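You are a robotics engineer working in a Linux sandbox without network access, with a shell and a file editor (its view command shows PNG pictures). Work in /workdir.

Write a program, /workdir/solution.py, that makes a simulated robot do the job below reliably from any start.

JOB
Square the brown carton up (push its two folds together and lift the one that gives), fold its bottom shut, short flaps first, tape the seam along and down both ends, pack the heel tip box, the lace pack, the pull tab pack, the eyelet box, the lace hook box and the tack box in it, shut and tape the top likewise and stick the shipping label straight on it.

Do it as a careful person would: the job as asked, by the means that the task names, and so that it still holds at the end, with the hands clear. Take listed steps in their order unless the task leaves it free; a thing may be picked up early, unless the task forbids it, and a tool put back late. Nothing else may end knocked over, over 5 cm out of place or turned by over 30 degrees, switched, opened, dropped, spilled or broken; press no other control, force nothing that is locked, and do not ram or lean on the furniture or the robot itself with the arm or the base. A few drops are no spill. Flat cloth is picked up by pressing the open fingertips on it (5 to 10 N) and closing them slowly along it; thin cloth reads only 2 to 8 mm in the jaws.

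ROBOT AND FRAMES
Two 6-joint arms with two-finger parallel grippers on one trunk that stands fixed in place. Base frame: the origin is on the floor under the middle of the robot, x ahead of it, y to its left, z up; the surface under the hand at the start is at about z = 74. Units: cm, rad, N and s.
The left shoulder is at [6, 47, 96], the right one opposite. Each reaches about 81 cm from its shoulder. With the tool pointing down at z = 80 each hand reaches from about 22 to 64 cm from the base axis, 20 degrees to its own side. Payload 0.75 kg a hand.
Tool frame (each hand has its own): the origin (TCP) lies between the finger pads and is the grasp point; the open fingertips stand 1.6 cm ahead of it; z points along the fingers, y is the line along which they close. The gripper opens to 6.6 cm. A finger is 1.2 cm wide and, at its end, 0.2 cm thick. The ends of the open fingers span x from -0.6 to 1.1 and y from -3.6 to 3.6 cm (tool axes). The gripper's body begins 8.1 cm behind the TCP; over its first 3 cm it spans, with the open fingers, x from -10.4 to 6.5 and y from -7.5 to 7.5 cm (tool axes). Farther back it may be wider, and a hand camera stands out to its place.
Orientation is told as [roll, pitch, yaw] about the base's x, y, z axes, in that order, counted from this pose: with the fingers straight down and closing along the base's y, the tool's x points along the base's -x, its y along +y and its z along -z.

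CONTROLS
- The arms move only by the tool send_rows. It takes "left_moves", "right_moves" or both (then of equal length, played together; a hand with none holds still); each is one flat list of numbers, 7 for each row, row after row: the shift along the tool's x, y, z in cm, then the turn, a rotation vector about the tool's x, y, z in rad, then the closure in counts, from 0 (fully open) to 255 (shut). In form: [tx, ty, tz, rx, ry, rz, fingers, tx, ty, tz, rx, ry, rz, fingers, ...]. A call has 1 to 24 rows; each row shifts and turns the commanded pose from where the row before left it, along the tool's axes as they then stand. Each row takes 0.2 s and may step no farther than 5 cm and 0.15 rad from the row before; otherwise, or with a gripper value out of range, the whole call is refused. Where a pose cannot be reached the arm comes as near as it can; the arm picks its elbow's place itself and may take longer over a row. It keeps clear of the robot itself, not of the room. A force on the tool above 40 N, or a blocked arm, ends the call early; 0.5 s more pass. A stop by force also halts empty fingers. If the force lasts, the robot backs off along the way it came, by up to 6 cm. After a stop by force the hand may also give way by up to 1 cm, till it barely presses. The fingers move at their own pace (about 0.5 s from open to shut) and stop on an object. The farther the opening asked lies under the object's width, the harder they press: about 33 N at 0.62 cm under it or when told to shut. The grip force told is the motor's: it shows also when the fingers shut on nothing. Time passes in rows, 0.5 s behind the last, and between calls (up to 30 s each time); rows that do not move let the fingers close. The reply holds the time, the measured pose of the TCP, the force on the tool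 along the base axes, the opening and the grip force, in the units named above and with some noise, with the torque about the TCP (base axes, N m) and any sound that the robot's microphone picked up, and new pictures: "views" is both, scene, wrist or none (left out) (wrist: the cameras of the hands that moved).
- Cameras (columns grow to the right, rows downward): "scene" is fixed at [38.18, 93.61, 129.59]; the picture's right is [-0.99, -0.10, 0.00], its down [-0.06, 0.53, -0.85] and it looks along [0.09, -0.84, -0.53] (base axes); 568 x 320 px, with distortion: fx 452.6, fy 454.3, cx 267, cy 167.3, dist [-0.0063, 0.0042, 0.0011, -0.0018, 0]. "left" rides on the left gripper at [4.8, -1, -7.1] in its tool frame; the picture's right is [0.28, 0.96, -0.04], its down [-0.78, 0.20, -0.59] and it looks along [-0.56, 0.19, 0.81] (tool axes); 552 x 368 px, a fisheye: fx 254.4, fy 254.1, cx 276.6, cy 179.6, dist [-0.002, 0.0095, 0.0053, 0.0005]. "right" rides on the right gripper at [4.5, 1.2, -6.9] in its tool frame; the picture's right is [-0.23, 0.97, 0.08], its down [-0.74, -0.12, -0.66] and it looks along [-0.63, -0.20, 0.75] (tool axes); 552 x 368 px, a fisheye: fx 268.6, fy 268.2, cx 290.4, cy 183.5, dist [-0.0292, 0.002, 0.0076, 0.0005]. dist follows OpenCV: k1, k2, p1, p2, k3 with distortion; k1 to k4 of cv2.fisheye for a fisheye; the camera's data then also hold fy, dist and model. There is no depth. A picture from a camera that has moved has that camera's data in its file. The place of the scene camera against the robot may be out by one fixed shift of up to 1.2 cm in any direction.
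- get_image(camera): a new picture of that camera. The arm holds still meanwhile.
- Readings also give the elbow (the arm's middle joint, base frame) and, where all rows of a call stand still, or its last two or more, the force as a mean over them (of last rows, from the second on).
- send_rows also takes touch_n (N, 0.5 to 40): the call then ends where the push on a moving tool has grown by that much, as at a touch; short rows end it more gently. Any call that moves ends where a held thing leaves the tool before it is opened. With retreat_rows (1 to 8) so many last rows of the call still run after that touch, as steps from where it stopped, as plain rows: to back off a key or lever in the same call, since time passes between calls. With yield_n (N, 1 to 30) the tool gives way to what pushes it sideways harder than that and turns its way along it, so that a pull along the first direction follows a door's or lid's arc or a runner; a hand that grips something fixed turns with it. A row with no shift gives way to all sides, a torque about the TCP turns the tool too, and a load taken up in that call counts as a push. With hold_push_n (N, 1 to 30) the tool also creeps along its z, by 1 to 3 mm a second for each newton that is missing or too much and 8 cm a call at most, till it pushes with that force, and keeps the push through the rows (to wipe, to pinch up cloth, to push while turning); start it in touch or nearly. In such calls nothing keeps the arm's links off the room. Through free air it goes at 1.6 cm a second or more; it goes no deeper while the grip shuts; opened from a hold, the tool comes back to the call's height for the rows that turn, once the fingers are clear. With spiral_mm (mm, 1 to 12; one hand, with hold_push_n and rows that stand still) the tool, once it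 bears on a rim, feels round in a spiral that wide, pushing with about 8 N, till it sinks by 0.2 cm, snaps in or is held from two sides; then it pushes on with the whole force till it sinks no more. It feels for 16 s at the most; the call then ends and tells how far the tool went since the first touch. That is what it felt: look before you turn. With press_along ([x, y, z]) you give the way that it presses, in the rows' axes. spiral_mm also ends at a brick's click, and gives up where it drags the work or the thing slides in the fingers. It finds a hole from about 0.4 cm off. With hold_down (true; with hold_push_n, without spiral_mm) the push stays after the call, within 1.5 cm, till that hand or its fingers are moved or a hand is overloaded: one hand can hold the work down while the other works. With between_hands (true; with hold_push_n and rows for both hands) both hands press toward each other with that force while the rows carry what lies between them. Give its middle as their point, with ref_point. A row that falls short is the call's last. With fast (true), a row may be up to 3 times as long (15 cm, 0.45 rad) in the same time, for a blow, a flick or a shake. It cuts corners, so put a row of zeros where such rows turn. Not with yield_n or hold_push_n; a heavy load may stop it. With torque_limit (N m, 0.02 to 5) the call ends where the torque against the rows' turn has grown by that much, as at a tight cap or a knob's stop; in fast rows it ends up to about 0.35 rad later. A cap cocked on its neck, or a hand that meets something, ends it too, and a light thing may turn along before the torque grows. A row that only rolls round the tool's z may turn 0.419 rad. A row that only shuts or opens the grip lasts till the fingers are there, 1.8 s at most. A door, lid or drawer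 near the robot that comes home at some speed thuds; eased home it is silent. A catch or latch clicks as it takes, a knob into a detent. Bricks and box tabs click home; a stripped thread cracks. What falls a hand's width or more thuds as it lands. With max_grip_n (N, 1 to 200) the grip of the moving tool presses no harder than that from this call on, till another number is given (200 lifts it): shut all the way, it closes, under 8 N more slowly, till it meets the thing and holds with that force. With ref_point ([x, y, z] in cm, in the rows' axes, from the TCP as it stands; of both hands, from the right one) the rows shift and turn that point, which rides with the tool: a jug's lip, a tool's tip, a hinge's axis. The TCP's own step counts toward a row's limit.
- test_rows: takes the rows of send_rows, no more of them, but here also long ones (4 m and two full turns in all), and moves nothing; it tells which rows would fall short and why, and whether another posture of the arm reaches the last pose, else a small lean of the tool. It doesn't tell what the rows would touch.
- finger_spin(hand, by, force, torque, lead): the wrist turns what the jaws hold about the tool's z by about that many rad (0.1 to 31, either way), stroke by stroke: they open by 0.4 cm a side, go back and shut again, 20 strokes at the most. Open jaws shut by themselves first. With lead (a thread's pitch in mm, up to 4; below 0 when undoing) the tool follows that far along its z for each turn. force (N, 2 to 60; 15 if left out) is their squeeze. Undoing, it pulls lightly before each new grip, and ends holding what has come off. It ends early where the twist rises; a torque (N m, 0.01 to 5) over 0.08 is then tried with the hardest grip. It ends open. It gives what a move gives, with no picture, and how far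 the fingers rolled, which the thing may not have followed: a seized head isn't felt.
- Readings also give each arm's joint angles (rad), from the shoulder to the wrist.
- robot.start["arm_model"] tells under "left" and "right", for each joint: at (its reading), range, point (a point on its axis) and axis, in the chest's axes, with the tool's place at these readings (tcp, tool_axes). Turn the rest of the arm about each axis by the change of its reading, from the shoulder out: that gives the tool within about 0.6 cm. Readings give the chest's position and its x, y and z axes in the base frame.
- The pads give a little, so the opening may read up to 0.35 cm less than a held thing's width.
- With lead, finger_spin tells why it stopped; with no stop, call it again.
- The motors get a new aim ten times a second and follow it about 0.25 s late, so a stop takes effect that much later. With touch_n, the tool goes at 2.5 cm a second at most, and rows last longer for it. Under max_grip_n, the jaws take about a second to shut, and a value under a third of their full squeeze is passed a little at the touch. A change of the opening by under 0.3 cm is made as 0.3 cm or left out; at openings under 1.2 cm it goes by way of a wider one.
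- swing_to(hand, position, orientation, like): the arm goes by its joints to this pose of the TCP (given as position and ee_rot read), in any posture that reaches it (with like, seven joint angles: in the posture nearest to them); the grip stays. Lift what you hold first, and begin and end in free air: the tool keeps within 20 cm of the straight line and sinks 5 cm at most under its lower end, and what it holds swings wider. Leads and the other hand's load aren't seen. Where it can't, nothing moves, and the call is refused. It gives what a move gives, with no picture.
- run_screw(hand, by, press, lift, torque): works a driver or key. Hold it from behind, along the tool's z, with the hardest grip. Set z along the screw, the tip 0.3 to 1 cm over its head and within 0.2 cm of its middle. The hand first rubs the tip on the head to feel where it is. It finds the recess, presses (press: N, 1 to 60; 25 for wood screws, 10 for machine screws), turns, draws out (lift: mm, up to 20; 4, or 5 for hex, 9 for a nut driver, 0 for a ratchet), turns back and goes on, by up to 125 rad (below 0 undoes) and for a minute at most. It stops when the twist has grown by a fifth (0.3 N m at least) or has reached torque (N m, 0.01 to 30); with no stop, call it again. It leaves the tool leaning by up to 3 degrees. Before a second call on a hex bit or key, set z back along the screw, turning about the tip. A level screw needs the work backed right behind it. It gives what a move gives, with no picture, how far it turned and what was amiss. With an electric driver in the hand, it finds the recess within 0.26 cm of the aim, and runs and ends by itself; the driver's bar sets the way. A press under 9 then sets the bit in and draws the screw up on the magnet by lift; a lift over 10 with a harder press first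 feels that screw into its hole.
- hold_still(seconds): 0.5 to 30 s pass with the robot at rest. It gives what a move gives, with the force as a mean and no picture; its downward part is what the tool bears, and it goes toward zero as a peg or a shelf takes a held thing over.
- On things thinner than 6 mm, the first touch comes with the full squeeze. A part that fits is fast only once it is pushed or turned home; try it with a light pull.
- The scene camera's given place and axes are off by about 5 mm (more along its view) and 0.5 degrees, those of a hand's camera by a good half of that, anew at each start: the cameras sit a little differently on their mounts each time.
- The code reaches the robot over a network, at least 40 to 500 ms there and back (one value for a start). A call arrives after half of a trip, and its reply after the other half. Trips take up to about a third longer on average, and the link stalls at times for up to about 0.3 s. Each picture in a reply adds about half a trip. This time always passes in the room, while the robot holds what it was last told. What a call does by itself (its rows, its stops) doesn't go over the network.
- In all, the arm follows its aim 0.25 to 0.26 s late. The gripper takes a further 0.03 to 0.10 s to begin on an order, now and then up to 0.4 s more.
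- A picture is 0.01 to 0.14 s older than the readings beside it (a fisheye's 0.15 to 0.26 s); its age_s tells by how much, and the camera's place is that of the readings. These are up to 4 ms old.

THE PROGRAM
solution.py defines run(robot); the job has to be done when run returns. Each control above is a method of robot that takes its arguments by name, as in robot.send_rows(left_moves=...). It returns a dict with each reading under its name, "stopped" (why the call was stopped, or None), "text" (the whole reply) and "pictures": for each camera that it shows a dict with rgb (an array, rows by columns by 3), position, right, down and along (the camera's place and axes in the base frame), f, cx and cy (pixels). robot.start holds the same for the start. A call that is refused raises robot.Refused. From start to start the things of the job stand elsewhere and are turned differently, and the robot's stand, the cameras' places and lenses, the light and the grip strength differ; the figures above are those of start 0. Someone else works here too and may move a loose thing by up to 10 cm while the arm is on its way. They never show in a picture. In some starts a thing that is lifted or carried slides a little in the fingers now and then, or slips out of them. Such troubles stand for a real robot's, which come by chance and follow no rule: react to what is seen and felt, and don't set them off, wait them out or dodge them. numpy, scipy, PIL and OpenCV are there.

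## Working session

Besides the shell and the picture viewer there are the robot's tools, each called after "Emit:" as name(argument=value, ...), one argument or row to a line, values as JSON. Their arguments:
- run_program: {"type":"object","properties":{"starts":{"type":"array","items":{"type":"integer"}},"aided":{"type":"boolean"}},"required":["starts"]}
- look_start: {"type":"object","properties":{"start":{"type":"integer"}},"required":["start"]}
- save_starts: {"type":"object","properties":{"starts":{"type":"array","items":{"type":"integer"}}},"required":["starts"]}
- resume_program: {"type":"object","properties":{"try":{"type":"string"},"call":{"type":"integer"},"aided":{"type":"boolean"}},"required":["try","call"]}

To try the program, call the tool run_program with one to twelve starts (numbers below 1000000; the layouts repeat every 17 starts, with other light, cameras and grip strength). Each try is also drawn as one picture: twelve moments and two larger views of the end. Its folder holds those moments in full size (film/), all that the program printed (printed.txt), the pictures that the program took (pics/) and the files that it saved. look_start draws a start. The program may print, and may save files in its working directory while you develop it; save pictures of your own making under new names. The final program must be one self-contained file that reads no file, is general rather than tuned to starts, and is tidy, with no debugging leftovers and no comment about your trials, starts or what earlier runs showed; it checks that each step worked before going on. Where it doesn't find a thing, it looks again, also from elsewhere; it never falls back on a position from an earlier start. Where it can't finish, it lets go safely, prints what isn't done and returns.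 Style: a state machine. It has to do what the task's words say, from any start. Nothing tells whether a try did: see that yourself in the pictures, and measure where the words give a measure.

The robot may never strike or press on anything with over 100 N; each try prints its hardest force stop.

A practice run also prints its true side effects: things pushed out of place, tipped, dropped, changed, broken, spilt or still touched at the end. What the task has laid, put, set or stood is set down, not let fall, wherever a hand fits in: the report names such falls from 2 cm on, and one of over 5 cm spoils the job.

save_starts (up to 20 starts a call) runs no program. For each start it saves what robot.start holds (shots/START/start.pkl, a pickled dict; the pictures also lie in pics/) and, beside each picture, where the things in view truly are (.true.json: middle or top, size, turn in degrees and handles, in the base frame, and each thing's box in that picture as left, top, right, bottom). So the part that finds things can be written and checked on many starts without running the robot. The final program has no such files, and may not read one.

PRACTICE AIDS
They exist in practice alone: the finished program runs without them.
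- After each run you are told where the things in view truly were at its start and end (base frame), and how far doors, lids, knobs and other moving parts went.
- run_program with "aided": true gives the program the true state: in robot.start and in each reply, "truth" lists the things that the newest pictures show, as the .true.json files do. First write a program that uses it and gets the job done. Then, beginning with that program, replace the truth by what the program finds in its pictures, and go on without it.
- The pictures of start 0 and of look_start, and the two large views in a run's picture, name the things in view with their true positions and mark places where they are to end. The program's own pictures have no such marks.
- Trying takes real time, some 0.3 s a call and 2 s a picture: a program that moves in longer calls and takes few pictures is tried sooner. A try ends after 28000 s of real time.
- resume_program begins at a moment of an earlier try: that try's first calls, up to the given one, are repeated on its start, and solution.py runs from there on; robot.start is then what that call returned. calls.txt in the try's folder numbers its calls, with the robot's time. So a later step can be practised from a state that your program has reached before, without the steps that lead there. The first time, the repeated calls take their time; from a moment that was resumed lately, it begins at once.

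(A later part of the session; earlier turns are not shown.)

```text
truly, at the start (base frame, cm): brown carton middle [45.4, 10.3, 75.0], turned -93.0 degrees; heel tip box middle [39.8, 33.0, 77.1], turned 164.0 degrees; brown carton inside top [41.0, 10.5, 83.7], turned -93.0 degrees; lace pack middle [40.8, 41.2, 76.6], turned -46.0 degrees; pull tab pack middle [31.5, 30.6, 76.5], turned 118.0 degrees; eyelet box middle [47.3, 44.3, 76.9], turned -68.0 degrees; lace hook box middle [29.9, 43.9, 76.9], turned -91.0 degrees; tack box middle [47.6, 30.9, 76.8], turned 155.0 degrees; shipping label middle [72.8, -21.8, 82.4], turned -86.0 degrees; brown carton back bottom flap middle [35.2, -6.2, 76.0], turned to 0.0 degrees (shut 90.0, open 0.0); brown carton front bottom flap middle [36.1, 10.7, 75.0], turned to 0.0 degrees (shut 90.0, open 0.0); brown carton left bottom flap middle [36.6, 14.2, 75.7], turned to 0.0 degrees (shut 90.0, open 0.0); brown carton back wall middle [44.6, -6.7, 76.0], turned to 178.0 degrees (shut 90.0, open 0.0); brown carton left wall middle [45.6, 13.8, 75.7], turned to 2.0 degrees (shut 90.0, open 0.0); brown carton back top flap middle [53.9, -7.2, 76.0], turned to 0.0 degrees (shut 90.0, open 0.0); spares board middle [39.4, 37.7, 75.2], turned 94.0 degrees
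truly, at the end (base frame, cm): brown carton middle [43.1, 3.1, 80.1], turned -23.0 degrees; shipping label middle [38.4, -8.2, 85.4], turned -114.0 degrees; spares board middle [39.4, 37.7, 75.2], turned 94.0 degrees; red tape gun middle [48.3, -28.4, 77.8], turned 32.0 degrees; brown carton back wall middle [36.9, -13.1, 80.1], turned to 92.1 degrees (shut 90.0, open 0.0); brown carton back top flap middle [38.6, -9.2, 85.2], turned to 90.2 degrees (shut 90.0, open 0.0); brown carton right top flap middle [47.2, -8.2, 84.8], turned to 90.0 degrees (shut 90.0, open 0.0); brown carton right wall middle [51.2, -9.7, 80.1], turned to 87.9 degrees (shut 90.0, open 0.0); brown carton back bottom flap middle [38.6, -9.2, 75.0], turned to 90.0 degrees (shut 90.0, open 0.0); brown carton left top flap middle [32.8, -1.8, 84.8], turned to 90.0 degrees (shut 90.0, open 0.0)
truly, parts that move: brown carton back bottom flap turns from 90 (shut) to 0 (open) degrees: 0 at the start, 0 to 90.3 on the way, 90 at the end; brown carton front bottom flap turns from 90 (shut) to 0 (open) degrees: 0 at the start, -1.3 to 90.3 on the way, 90 at the end; brown carton left bottom flap turns from 90 (shut) to 0 (open) degrees: 0 at the start, -1.1 to 142.2 on the way, 89.7 at the end; brown carton back wall turns from 90 (shut) to 0 (open) degrees: 178 at the start, 46.9 to 178 on the way, 92.1 at the end; brown carton left wall turns from 90 (shut) to 0 (open) degrees: 2 at the start, 2 to 133.1 on the way, 87.9 at the end; brown carton back top flap turns from 90 (shut) to 0 (open) degrees: 0 at the start, -4.6 to 90.5 on the way, 90.2 at the end; brown carton left top flap turns from 90 (shut) to 0 (open) degrees: 0 at the start, 0 to 121.4 on the way, 90 at the end; brown carton right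 wall turns from 90 (shut) to 0 (open) degrees: 2 at the start, 2 to 89.3 on the way, 87.9 at the end
pack: the tack box is no longer where it was

start 322: the program ran to its end; ended at 1148 s after 512 calls; force stops 1, the hardest at 48 N; side effects: none; picture: runs/106_start322/film.png
truly, at the start (base frame, cm): brown carton middle [37.3, -1.6, 73.6], turned -81.0 degrees; heel tip box middle [35.4, 32.1, 75.7], turned 63.0 degrees; brown carton inside top [32.9, -2.3, 82.3], turned -81.0 degrees; lace pack middle [45.6, 39.3, 75.2], turned -150.0 degrees; pull tab pack middle [30.6, 39.6, 75.1], turned -78.0 degrees; eyelet box middle [41.4, 44.7, 75.5], turned 156.0 degrees; lace hook box middle [41.0, 25.3, 75.5], turned 17.0 degrees; tack box middle [49.3, 32.0, 75.4], turned 76.0 degrees; shipping label middle [73.3, -35.5, 80.9], turned -85.0 degrees; spares board middle [40.3, 35.7, 73.7], turned 28.0 degrees; brown carton left bottom flap middle [27.9, 0.5, 74.3], turned to 0.0 degrees (shut 90.0, open 0.0); brown carton front bottom flap middle [28.0, -3.0, 73.6], turned to 0.0 degrees (shut 90.0, open 0.0); brown carton left wall middle [36.7, 1.9, 74.3], turned to 2.0 degrees (shut 90.0, open 0.0); brown carton back bottom flap middle [30.6, -19.8, 74.6], turned to 0.0 degrees (shut 90.0, open 0.0); brown carton back wall middle [39.9, -18.4, 74.6], turned to 178.0 degrees (shut 90.0, open 0.0); brown carton left top flap middle [45.6, 3.3, 74.3], turned to 0.0 degrees (shut 90.0, open 0.0)
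truly, at the end (base frame, cm): brown carton middle [42.8, -2.6, 78.7], turned -21.0 degrees; shipping label middle [38.5, -14.1, 83.9], turned -111.0 degrees; spares board middle [40.3, 35.7, 73.7], turned 28.0 degrees; red tape gun middle [50.2, -39.2, 76.3], turned -6.0 degrees; brown carton back top flap middle [38.3, -14.8, 83.7], turned to 90.2 degrees (shut 90.0, open 0.0); brown carton back wall middle [36.7, -18.9, 78.7], turned to 90.5 degrees (shut 90.0, open 0.0); brown carton right top flap middle [47.1, -13.6, 83.3], turned to 90.0 degrees (shut 90.0, open 0.0); brown carton right wall middle [51.1, -15.1, 78.7], turned to 89.5 degrees (shut 90.0, open 0.0); brown carton left top flap middle [32.4, -7.9, 83.3], turned to 90.0 degrees (shut 90.0, open 0.0); brown carton front top flap middle [41.3, -6.6, 83.7], turned to 90.2 degrees (shut 90.0, open 0.0); brown carton left wall middle [28.4, -6.4, 78.7], turned to 89.5 degrees (shut 90.0, open 0.0)
truly, parts that move: brown carton left bottom flap turns from 90 (shut) to 0 (open) degrees: 0 at the start, -2.1 to 141.2 on the way, 89.8 at the end; brown carton front bottom flap turns from 90 (shut) to 0 (open) degrees: 0 at the start, -0.3 to 90.3 on the way, 90 at the end; brown carton left wall turns from 90 (shut) to 0 (open) degrees: 2 at the start, 2 to 98 on the way, 89.5 at the end; brown carton back bottom flap turns from 90 (shut) to 0 (open) degrees: 0 at the start, 0 to 90.3 on the way, 90 at the end; brown carton back wall turns from 90 (shut) to 0 (open) degrees: 178 at the start, 46.7 to 178 on the way, 90.5 at the end; brown carton left top flap turns from 90 (shut) to 0 (open) degrees: 0 at the start, 0 to 119.3 on the way, 90 at the end; brown carton right bottom flap turns from 90 (shut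) to 0 (open) degrees: -0 at the start, -1.5 to 142.2 on the way, 89.7 at the end; brown carton right wall turns from 90 (shut) to 0 (open) degrees: 2 at the start, 2 to 133.3 on the way, 89.5 at the end

start 323: the program ran to its end; ended at 1575 s after 582 calls; force stops 0; side effects: none; picture: runs/106_start323/film.png
truly, at the start (base frame, cm): brown carton middle [41.6, 9.6, 74.2], turned -88.0 degrees; heel tip box middle [66.9, 41.7, 76.5], turned 143.0 degrees; brown carton inside top [37.1, 9.4, 82.9], turned -88.0 degrees; lace pack middle [59.5, 33.4, 75.9], turned 64.0 degrees; pull tab pack middle [72.6, 34.2, 75.8], turned 44.0 degrees; eyelet box middle [52.0, 36.4, 76.2], turned 74.0 degrees; lace hook box middle [63.9, 26.4, 76.2], turned 145.0 degrees; tack box middle [59.4, 44.3, 76.1], turned 78.0 degrees; shipping label middle [61.9, -42.9, 81.6], turned -89.0 degrees; brown carton back bottom flap middle [32.7, -7.7, 75.2], turned to 0.0 degrees (shut 90.0, open 0.0); brown carton front bottom flap middle [32.2, 9.3, 74.2], turned to 0.0 degrees (shut 90.0, open 0.0); brown carton left bottom flap middle [32.5, 12.8, 74.9], turned to 0.0 degrees (shut 90.0, open 0.0); brown carton back wall middle [42.1, -7.4, 75.2], turned to 178.0 degrees (shut 90.0, open 0.0); brown carton left wall middle [41.5, 13.1, 74.9], turned to 2.0 degrees (shut 90.0, open 0.0); brown carton back top flap middle [51.5, -7.1, 75.2], turned to 0.0 degrees (shut 90.0, open 0.0); brown carton front top flap middle [51.0, 9.9, 74.2], turned to 0.0 degrees (shut 90.0, open 0.0)
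truly, at the end (base frame, cm): brown carton middle [42.4, -2.1, 79.3], turned -19.0 degrees; shipping label middle [38.7, -13.7, 84.5], turned -109.0 degrees; red tape gun middle [39.5, -33.8, 76.9], turned -7.0 degrees; brown carton back top flap middle [38.4, -14.5, 84.3], turned to 90.2 degrees (shut 90.0, open 0.0); brown carton back wall middle [37.0, -18.6, 79.3], turned to 90.7 degrees (shut 90.0, open 0.0); brown carton right top flap middle [47.2, -12.9, 84.0], turned to 89.9 degrees (shut 90.0, open 0.0); label feeder middle [64.5, -42.8, 77.8], turned -89.0 degrees; brown carton left top flap middle [32.3, -7.8, 84.0], turned to 89.9 degrees (shut 90.0, open 0.0); brown carton right wall middle [51.3, -14.2, 79.3], turned to 89.3 degrees (shut 90.0, open 0.0); spares board middle [62.6, 35.7, 74.3], turned -132.0 degrees; brown carton front top flap middle [41.0, -6.2, 84.3], turned to 90.2 degrees (shut 90.0, open 0.0); brown carton left wall middle [28.2, -6.5, 79.3], turned to 89.3 degrees (shut 90.0, open 0.0)
truly, parts that move: brown carton back bottom flap turns from 90 (shut) to 0 (open) degrees: 0 at the start, 0 to 90.3 on the way, 90 at the end; brown carton front bottom flap turns from 90 (shut) to 0 (open) degrees: 0 at the start, -1 to 90.3 on the way, 90 at the end; brown carton left bottom flap turns from 90 (shut) to 0 (open) degrees: 0 at the start, -0.3 to 138.6 on the way, 89.7 at the end; brown carton back wall turns from 90 (shut) to 0 (open) degrees: 178 at the start, 47.8 to 178 on the way, 90.7 at the end; brown carton left wall turns from 90 (shut) to 0 (open) degrees: 2 at the start, 2 to 95.2 on the way, 89.3 at the end; brown carton back top flap turns from 90 (shut) to 0 (open) degrees: 0 at the start, -0.2 to 90.3 on the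 way, 90.2 at the end; brown carton front top flap turns from 90 (shut) to 0 (open) degrees: 0 at the start, 0 to 90.3 on the way, 90.2 at the end; brown carton left top flap turns from 90 (shut) to 0 (open) degrees: 0 at the start, 0 to 115 on the way, 89.9 at the end
shut_long_flaps: the long flap has not gone over the short ones

start 324: the program ran to its end; ended at 1473 s after 611 calls; force stops 1, the hardest at 43 N; side effects: none; picture: runs/106_start324/film.png
truly, at the start (base frame, cm): brown carton middle [43.6, 16.3, 74.9], turned -77.0 degrees; heel tip box middle [27.8, 41.4, 77.2], turned 5.0 degrees; brown carton inside top [39.3, 15.4, 83.6], turned -77.0 degrees; lace pack middle [24.3, 47.4, 76.5], turned 6.0 degrees; pull tab pack middle [37.9, 46.7, 76.4], turned 49.0 degrees; eyelet box middle [41.0, 39.3, 76.9], turned 146.0 degrees; lace hook box middle [33.0, 53.5, 76.9], turned -70.0 degrees; tack box middle [32.1, 34.1, 76.8], turned 155.0 degrees; shipping label middle [73.0, -24.3, 82.3], turned -78.0 degrees; brown carton back bottom flap middle [38.2, -2.3, 75.9], turned to 0.0 degrees (shut 90.0, open 0.0); brown carton right bottom flap middle [39.3, -5.6, 75.2], turned to -0.0 degrees (shut 90.0, open 0.0); brown carton front bottom flap middle [34.5, 14.3, 74.9], turned to 0.0 degrees (shut 90.0, open 0.0); spares board middle [32.5, 44.2, 75.0], turned 30.0 degrees; brown carton left bottom flap middle [34.1, 17.8, 75.6], turned to 0.0 degrees (shut 90.0, open 0.0); brown carton back wall middle [47.3, -0.2, 75.9], turned to 178.0 degrees (shut 90.0, open 0.0); brown carton left wall middle [42.8, 19.8, 75.6], turned to 2.0 degrees (shut 90.0, open 0.0)
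truly, at the end (base frame, cm): brown carton middle [44.6, 7.2, 80.0], turned -29.0 degrees; shipping label middle [38.8, -4.2, 85.3], turned -119.0 degrees; spares board middle [32.5, 44.2, 75.0], turned 30.0 degrees; red tape gun middle [48.5, -23.5, 77.7], turned 39.0 degrees; brown carton back wall middle [36.6, -8.3, 80.0], turned to 91.5 degrees (shut 90.0, open 0.0); brown carton back top flap middle [38.7, -4.5, 85.1], turned to 90.2 degrees (shut 90.0, open 0.0); brown carton right top flap middle [47.5, -4.4, 84.7], turned to 90.0 degrees (shut 90.0, open 0.0); brown carton left top flap middle [33.8, 3.3, 84.7], turned to 90.0 degrees (shut 90.0, open 0.0); brown carton front top flap middle [42.5, 3.4, 85.1], turned to 90.2 degrees (shut 90.0, open 0.0)
truly, parts that move: brown carton back bottom flap turns from 90 (shut) to 0 (open) degrees: 0 at the start, 0 to 90.3 on the way, 90 at the end; brown carton right bottom flap turns from 90 (shut) to 0 (open) degrees: -0 at the start, -0 to 144.9 on the way, 89.7 at the end; brown carton front bottom flap turns from 90 (shut) to 0 (open) degrees: 0 at the start, -3 to 90.3 on the way, 90 at the end; brown carton left bottom flap turns from 90 (shut) to 0 (open) degrees: 0 at the start, -0.1 to 141.7 on the way, 89.7 at the end; brown carton back wall turns from 90 (shut) to 0 (open) degrees: 178 at the start, 48 to 178 on the way, 91.5 at the end; brown carton left wall turns from 90 (shut) to 0 (open) degrees: 2 at the start, 2 to 96.3 on the way, 88.5 at the end; brown carton left top flap turns from 90 (shut) to 0 (open) degrees: 0 at the start, 0 to 117.5 on the way, 90 at the end; brown carton front top flap turns from 90 (shut) to 0 (open) degrees: 0 at the start, -0.7 to 90.6 on the way, 90.2 at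 the end
tape: the tape does not run along the seam and down both ends

start 325: the program ran to its end; ended at 1343 s after 576 calls; force stops 0; side effects: none; picture: runs/106_start325/film.png
truly, at the start (base frame, cm): brown carton middle [41.2, 12.5, 74.2], turned -68.0 degrees; heel tip box middle [36.2, 32.2, 76.4], turned -55.0 degrees; brown carton inside top [37.1, 10.8, 82.9], turned -68.0 degrees; lace pack middle [32.8, 41.7, 75.8], turned -18.0 degrees; pull tab pack middle [27.6, 29.2, 75.7], turned 12.0 degrees; eyelet box middle [26.4, 37.2, 76.1], turned 135.0 degrees; lace hook box middle [42.3, 42.5, 76.1], turned 169.0 degrees; tack box middle [44.7, 34.8, 76.0], turned 39.0 degrees; shipping label middle [71.9, -32.7, 81.6], turned -95.0 degrees; brown carton back bottom flap middle [38.9, -6.8, 75.2], turned to 0.0 degrees (shut 90.0, open 0.0); brown carton front bottom flap middle [32.5, 9.0, 74.2], turned to 0.0 degrees (shut 90.0, open 0.0); brown carton left bottom flap middle [31.5, 12.4, 74.9], turned to 0.0 degrees (shut 90.0, open 0.0); brown carton right bottom flap middle [40.6, -9.9, 74.5], turned to -0.0 degrees (shut 90.0, open 0.0); brown carton back wall middle [47.6, -3.2, 75.2], turned to 178.0 degrees (shut 90.0, open 0.0); brown carton left wall middle [39.9, 15.7, 74.9], turned to 2.0 degrees (shut 90.0, open 0.0); brown carton right wall middle [48.9, -6.5, 74.5], turned to 2.0 degrees (shut 90.0, open 0.0)
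truly, at the end (base frame, cm): brown carton middle [42.1, -3.2, 79.3], turned -22.0 degrees; shipping label middle [37.6, -14.8, 84.5], turned -113.0 degrees; spares board middle [34.7, 36.5, 74.3], turned 104.0 degrees; red tape gun middle [46.6, -34.4, 76.9], turned -9.0 degrees; brown carton back top flap middle [37.6, -15.5, 84.3], turned to 90.2 degrees (shut 90.0, open 0.0); brown carton back wall middle [36.0, -19.5, 79.3], turned to 91.4 degrees (shut 90.0, open 0.0); brown carton right top flap middle [46.3, -14.3, 84.0], turned to 90.0 degrees (shut 90.0, open 0.0); brown carton right wall middle [50.4, -15.9, 79.3], turned to 88.6 degrees (shut 90.0, open 0.0); brown carton left top flap middle [31.8, -8.3, 84.0], turned to 90.0 degrees (shut 90.0, open 0.0); brown carton back bottom flap middle [37.6, -15.5, 74.2], turned to 90.0 degrees (shut 90.0, open 0.0); brown carton front top flap middle [40.5, -7.2, 84.3], turned to 90.3 degrees (shut 90.0, open 0.0); brown carton left wall middle [27.8, -6.8, 79.3], turned to 88.6 degrees (shut 90.0, open 0.0)
truly, parts that move: brown carton back bottom flap turns from 90 (shut) to 0 (open) degrees: 0 at the start, 0 to 90.3 on the way, 90 at the end; brown carton front bottom flap turns from 90 (shut) to 0 (open) degrees: 0 at the start, 0 to 90.3 on the way, 90 at the end; brown carton left bottom flap turns from 90 (shut) to 0 (open) degrees: 0 at the start, -1.3 to 142.1 on the way, 89.7 at the end; brown carton right bottom flap turns from 90 (shut) to 0 (open) degrees: -0 at the start, -0.8 to 142.7 on the way, 89.7 at the end; brown carton back wall turns from 90 (shut) to 0 (open) degrees: 178 at the start, 47.7 to 178 on the way, 91.4 at the end; brown carton left wall turns from 90 (shut) to 0 (open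) degrees: 2 at the start, 2 to 96.6 on the way, 88.6 at the end; brown carton right wall turns from 90 (shut) to 0 (open) degrees: 2 at the start, 2 to 132.3 on the way, 88.6 at the end; brown carton left top flap turns from 90 (shut) to 0 (open) degrees: 0 at the start, 0 to 118.8 on the way, 90 at the end
pack: stopped in row 3 (left hand): the held thing left the tool; the commanded pose is now the measured one

start 326: the program ran to its end; ended at 1295 s after 532 calls; force stops 0; side effects: none; picture: runs/106_start326/film.png
truly, at the start (base frame, cm): brown carton middle [44.0, 9.2, 74.8], turned -90.0 degrees; heel tip box middle [63.6, 41.4, 76.9], turned 78.0 degrees; brown carton inside top [39.5, 9.2, 83.5], turned -90.0 degrees; lace pack middle [52.8, 44.0, 76.5], turned -23.0 degrees; pull tab pack middle [61.2, 32.9, 76.3], turned -13.0 degrees; eyelet box middle [49.2, 34.3, 76.7], turned -102.0 degrees; lace hook box middle [52.1, 51.6, 76.7], turned -94.0 degrees; tack box middle [62.6, 50.8, 76.6], turned 62.0 degrees; shipping label middle [72.4, -27.5, 82.1], turned -101.0 degrees; brown carton back bottom flap middle [34.5, -7.8, 75.8], turned to 0.0 degrees (shut 90.0, open 0.0); brown carton back wall middle [43.9, -7.8, 75.8], turned to 178.0 degrees (shut 90.0, open 0.0); brown carton front bottom flap middle [34.6, 9.2, 74.8], turned to 0.0 degrees (shut 90.0, open 0.0); brown carton left bottom flap middle [35.0, 12.7, 75.5], turned to 0.0 degrees (shut 90.0, open 0.0); brown carton left wall middle [44.0, 12.7, 75.5], turned to 2.0 degrees (shut 90.0, open 0.0); brown carton back top flap middle [53.3, -7.9, 75.8], turned to 0.0 degrees (shut 90.0, open 0.0); brown carton front top flap middle [53.4, 9.1,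 74.8], turned to 0.0 degrees (shut 90.0, open 0.0)
truly, at the end (base frame, cm): brown carton middle [41.7, 2.9, 79.9], turned -23.0 degrees; shipping label middle [36.5, -8.4, 85.1], turned -112.0 degrees; red tape gun middle [49.1, -27.0, 77.5], turned -12.0 degrees; spares board middle [57.7, 42.3, 74.9], turned 174.0 degrees; brown carton back wall middle [35.3, -13.3, 79.9], turned to 91.8 degrees (shut 90.0, open 0.0); brown carton back top flap middle [37.0, -9.3, 84.9], turned to 90.2 degrees (shut 90.0, open 0.0); brown carton right top flap middle [45.7, -8.4, 84.5], turned to 90.0 degrees (shut 90.0, open 0.0); brown carton right wall middle [49.7, -10.0, 79.9], turned to 88.2 degrees (shut 90.0, open 0.0); brown carton back bottom flap middle [37.0, -9.3, 74.8], turned to 90.0 degrees (shut 90.0, open 0.0)
truly, parts that move: brown carton back bottom flap turns from 90 (shut) to 0 (open) degrees: 0 at the start, 0 to 90.3 on the way, 90 at the end; brown carton back wall turns from 90 (shut) to 0 (open) degrees: 178 at the start, 47.5 to 178 on the way, 91.8 at the end; brown carton front bottom flap turns from 90 (shut) to 0 (open) degrees: 0 at the start, -0.6 to 90.3 on the way, 90 at the end; brown carton left bottom flap turns from 90 (shut) to 0 (open) degrees: 0 at the start, -0.3 to 143.6 on the way, 89.7 at the end; brown carton left wall turns from 90 (shut) to 0 (open) degrees: 2 at the start, 2 to 132.5 on the way, 88.2 at the end; brown carton back top flap turns from 90 (shut) to 0 (open) degrees: 0 at the start, 0 to 90.5 on the way, 90.2 at the end; brown carton front top flap turns from 90 (shut) to 0 (open) degrees: 0 at the start, -0.8 to 90.3 on the way, 90.3 at the end; brown carton right wall turns from 90 (shut) to 0 (open) degrees: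 2 at the start, 2 to 89.6 on the way, 88.2 at the end

start 327: the program ran to its end; ended at 1266 s after 548 calls; force stops 0; side effects: none; picture: runs/106_start327/film.png
truly, at the start (base frame, cm): brown carton middle [50.0, 11.5, 74.9], turned -107.0 degrees; heel tip box middle [67.0, 30.0, 77.1], turned 53.0 degrees; brown carton inside top [45.8, 12.8, 83.6], turned -107.0 degrees; lace pack middle [65.6, 40.6, 76.6], turned -86.0 degrees; pull tab pack middle [58.7, 31.2, 76.4], turned 83.0 degrees; eyelet box middle [57.4, 41.4, 76.9], turned -148.0 degrees; lace hook box middle [72.4, 41.0, 76.9], turned 9.0 degrees; tack box middle [75.5, 29.5, 76.8], turned 78.0 degrees; shipping label middle [66.8, -41.3, 82.2], turned -96.0 degrees; brown carton back bottom flap middle [36.0, -1.9, 75.9], turned to 0.0 degrees (shut 90.0, open 0.0); brown carton right bottom flap middle [35.3, -5.4, 75.2], turned to -0.0 degrees (shut 90.0, open 0.0); brown carton back wall middle [44.9, -4.8, 75.9], turned to 178.0 degrees (shut 90.0, open 0.0); brown carton front bottom flap middle [41.1, 14.3, 74.9], turned to 0.0 degrees (shut 90.0, open 0.0); brown carton back top flap middle [53.9, -7.6, 75.9], turned to 0.0 degrees (shut 90.0, open 0.0); brown carton left bottom flap middle [42.5, 17.5, 75.6], turned to 0.0 degrees (shut 90.0, open 0.0); brown carton left wall middle [51.1, 14.8, 75.6], turned to 2.0 degrees (shut 90.0, open 0.0)
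truly, at the end (base frame, cm): brown carton middle [50.1, -1.5, 80.0], turned -34.0 degrees; shipping label middle [43.5, -11.5, 85.2], turned -125.0 degrees; red tape gun middle [44.7, -33.9, 77.6], turned 32.0 degrees; brown carton back wall middle [40.9, -16.2, 80.0], turned to 91.8 degrees (shut 90.0, open 0.0); brown carton back top flap middle [43.3, -12.6, 85.0], turned to 90.2 degrees (shut 90.0, open 0.0); brown carton right top flap middle [52.0, -13.3, 84.6], turned to 90.0 degrees (shut 90.0, open 0.0); brown carton right wall middle [55.6, -15.6, 80.0], turned to 88.2 degrees (shut 90.0, open 0.0); label feeder middle [69.4, -41.5, 78.5], turned -96.0 degrees; spares board middle [66.2, 35.6, 75.0], turned 97.0 degrees; brown carton left top flap middle [39.0, -4.4, 84.6], turned to 90.0 degrees (shut 90.0, open 0.0); brown carton front top flap middle [47.7, -5.1, 85.0], turned to 90.2 degrees (shut 90.0, open 0.0)
truly, parts that move: brown carton back bottom flap turns from 90 (shut) to 0 (open) degrees: 0 at the start, 0 to 90.3 on the way, 90 at the end; brown carton right bottom flap turns from 90 (shut) to 0 (open) degrees: -0 at the start, -0 to 143.1 on the way, 89.7 at the end; brown carton back wall turns from 90 (shut) to 0 (open) degrees: 178 at the start, 47.3 to 178 on the way, 91.8 at the end; brown carton front bottom flap turns from 90 (shut) to 0 (open) degrees: 0 at the start, -1.4 to 90.3 on the way, 90 at the end; brown carton back top flap turns from 90 (shut) to 0 (open) degrees: 0 at the start, -0.1 to 90.5 on the way, 90.2 at the end; brown carton left bottom flap turns from 90 (shut) to 0 (open) degrees: 0 at the start, 0 to 143.6 on the way, 89.7 at the end; brown carton left wall turns from 90 (shut) to 0 (open) degrees: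 2 at the start, 2 to 132.7 on the way, 88.2 at the end; brown carton right top flap turns from 90 (shut) to 0 (open) degrees: -0 at the start, -0 to 116.3 on the way, 90 at the end

start 328: the program ran to its end; ended at 1199 s after 507 calls; force stops 0; side effects: order gun is still touched; picture: runs/106_start328/film.png
truly, at the start (base frame, cm): brown carton middle [42.7, 4.2, 74.4], turned -98.0 degrees; heel tip box middle [54.4, 40.7, 76.5], turned 25.0 degrees; brown carton inside top [38.3, 4.8, 83.1], turned -98.0 degrees; lace pack middle [43.9, 37.4, 76.0], turned -160.0 degrees; pull tab pack middle [56.5, 32.9, 75.9], turned 22.0 degrees; eyelet box middle [52.6, 47.8, 76.2], turned 138.0 degrees; lace hook box middle [44.2, 29.9, 76.2], turned -51.0 degrees; tack box middle [41.1, 43.4, 76.2], turned -111.0 degrees; shipping label middle [76.8, -35.9, 81.7], turned -56.0 degrees; brown carton back bottom flap middle [31.0, -11.3, 75.4], turned to 0.0 degrees (shut 90.0, open 0.0); brown carton front bottom flap middle [33.4, 5.5, 74.4], turned to 0.0 degrees (shut 90.0, open 0.0); brown carton left bottom flap middle [34.3, 8.9, 75.1], turned to 0.0 degrees (shut 90.0, open 0.0); brown carton back wall middle [40.3, -12.6, 75.4], turned to 178.0 degrees (shut 90.0, open 0.0); brown carton left wall middle [43.2, 7.7, 75.1], turned to 2.0 degrees (shut 90.0, open 0.0); brown carton back top flap middle [49.6, -14.0, 75.4], turned to 0.0 degrees (shut 90.0, open 0.0); brown carton front top flap middle [52.0, 2.8, 74.4], turned to 0.0 degrees (shut 90.0, open 0.0)
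truly, at the end (base frame, cm): brown carton middle [40.9, 0.6, 79.5], turned -32.0 degrees; brown carton inside top [36.3, -6.8, 75.0], turned -32.0 degrees; pull tab pack middle [31.5, 0.8, 76.0], turned 148.0 degrees; lace hook box middle [38.2, -3.3, 76.0], turned 147.0 degrees; shipping label middle [76.8, -35.9, 81.7], turned -56.0 degrees; brown carton left top flap middle [30.0, -2.7, 84.2], turned to 89.7 degrees (shut 90.0, open 0.0); brown carton back top flap middle [34.5, -10.8, 84.5], turned to 90.0 degrees (shut 90.0, open 0.0); brown carton front top flap middle [38.6, -3.1, 84.5], turned to 90.0 degrees (shut 90.0, open 0.0); red tape gun middle [47.3, -15.6, 97.3], turned -39.0 degrees; brown carton left wall middle [26.2, -0.6, 79.5], turned to 88.0 degrees (shut 90.0, open 0.0); brown carton right top flap middle [43.2, -11.2, 84.2], turned to 89.7 degrees (shut 90.0, open 0.0); carton leaflet middle [80.3, 5.4, 87.5], turned -93.0 degrees
truly, parts that move: brown carton back bottom flap turns from 90 (shut) to 0 (open) degrees: 0 at the start, 0 to 90.3 on the way, 90 at the end; brown carton front bottom flap turns from 90 (shut) to 0 (open) degrees: 0 at the start, 0 to 90.3 on the way, 90 at the end; brown carton left bottom flap turns from 90 (shut) to 0 (open) degrees: 0 at the start, -0.7 to 141.7 on the way, 89.7 at the end; brown carton back wall turns from 90 (shut) to 0 (open) degrees: 178 at the start, 48.4 to 178 on the way, 92 at the end; brown carton left wall turns from 90 (shut) to 0 (open) degrees: 2 at the start, 2 to 131.6 on the way, 88 at the end; brown carton back top flap turns from 90 (shut) to 0 (open) degrees: 0 at the start, 0 to 90.5 on the way, 90 at the end; brown carton front top flap turns from 90 (shut) to 0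 (open) degrees: 0 at the start, 0 to 90.3 on the way, 90 at the end; brown carton right wall turns from 90 (shut) to 0 (open) degrees: 2 at the start, 2 to 90 on the way, 88 at the end
tape: stopped in row 13 (right hand): the arm was blocked; the commanded pose is now the measured one
tape: stopped in row 13 (right hand): the arm was blocked; the commanded pose is now the measured one
tape: the right arm finds no free way
tape: the right arm finds no free way
tape: the right arm finds no free way
tape: the right arm finds no free way
let_go: the right arm finds no free way
finish: the right arm finds no free way
Not done: shutting and taping the top, sticking the label on straight

start 329: the program ran to its end; ended at 1481 s after 614 calls; force stops 0; side effects: none; picture: runs/106_start329/film.png
truly, at the start (base frame, cm): brown carton middle [34.5, 18.2, 73.8], turned -72.0 degrees; heel tip box middle [35.0, 46.7, 75.9], turned -81.0 degrees; brown carton inside top [30.3, 16.8, 82.5], turned -72.0 degrees; lace pack middle [43.7, 48.0, 75.6], turned -6.0 degrees; pull tab pack middle [33.4, 55.6, 75.4], turned -150.0 degrees; eyelet box middle [45.6, 57.7, 75.6], turned 49.0 degrees; lace hook box middle [45.3, 40.2, 75.6], turned 60.0 degrees; tack box middle [35.0, 39.5, 75.6], turned -3.0 degrees; shipping label middle [64.0, -24.4, 81.2], turned -61.0 degrees; brown carton back bottom flap middle [30.7, -0.8, 74.8], turned to 0.0 degrees (shut 90.0, open 0.0); brown carton back wall middle [39.7, 2.0, 74.8], turned to 178.0 degrees (shut 90.0, open 0.0); spares board middle [39.6, 48.1, 74.0], turned -1.0 degrees; brown carton left top flap middle [42.0, 24.3, 74.5], turned to 0.0 degrees (shut 90.0, open 0.0); brown carton left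 wall middle [33.4, 21.5, 74.5], turned to 2.0 degrees (shut 90.0, open 0.0); brown carton front bottom flap middle [25.6, 15.3, 73.8], turned to 0.0 degrees (shut 90.0, open 0.0); brown carton front top flap middle [43.4, 21.0, 73.8], turned to 0.0 degrees (shut 90.0, open 0.0)
truly, at the end (base frame, cm): brown carton middle [44.7, 6.8, 78.9], turned -44.0 degrees; shipping label middle [36.3, -2.3, 84.2], turned 46.0 degrees; spares board middle [39.6, 48.1, 74.0], turned -1.0 degrees; red tape gun middle [39.5, -27.7, 76.6], turned 77.0 degrees; brown carton left top flap middle [32.8, 6.1, 83.6], turned to 90.0 degrees (shut 90.0, open 0.0); brown carton left wall middle [29.7, 9.2, 78.9], turned to 91.5 degrees (shut 90.0, open 0.0); brown carton right top flap middle [44.3, -4.7, 83.6], turned to 90.0 degrees (shut 90.0, open 0.0); brown carton right wall middle [47.3, -7.8, 78.9], turned to 91.5 degrees (shut 90.0, open 0.0); brown carton back top flap middle [35.3, -2.3, 83.9], turned to 90.2 degrees (shut 90.0, open 0.0); brown carton back wall middle [32.3, -5.4, 78.9], turned to 88.5 degrees (shut 90.0, open 0.0); label feeder middle [66.3, -23.1, 77.4], turned -61.0 degrees; brown carton front top flap middle [41.7, 3.7, 83.9], turned to 90.2 degrees (shut 90.0, open 0.0)
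truly, parts that move: brown carton back bottom flap turns from 90 (shut) to 0 (open) degrees: 0 at the start, 0 to 90.3 on the way, 90 at the end; brown carton back wall turns from 90 (shut) to 0 (open) degrees: 178 at the start, 47.4 to 178 on the way, 88.5 at the end; brown carton left top flap turns from 90 (shut) to 0 (open) degrees: 0 at the start, 0 to 121 on the way, 90 at the end; brown carton left wall turns from 90 (shut) to 0 (open) degrees: 2 at the start, 2 to 132.6 on the way, 91.5 at the end; brown carton front bottom flap turns from 90 (shut) to 0 (open) degrees: 0 at the start, -0.6 to 90.3 on the way, 90 at the end; brown carton front top flap turns from 90 (shut) to 0 (open) degrees: 0 at the start, -0.6 to 90.3 on the way, 90.2 at the end; brown carton left bottom flap turns from 90 (shut) to 0 (open) degrees: 0 at the start, -0.3 to 141.6 on the way, 89.7 at the end; brown carton back top flap turns from 90 (shut) to 0 (open) degrees: 0 at the start, -5.6 to 90.5 on the way, 90.2 at the end
tape: the tape does not hold the flaps
```

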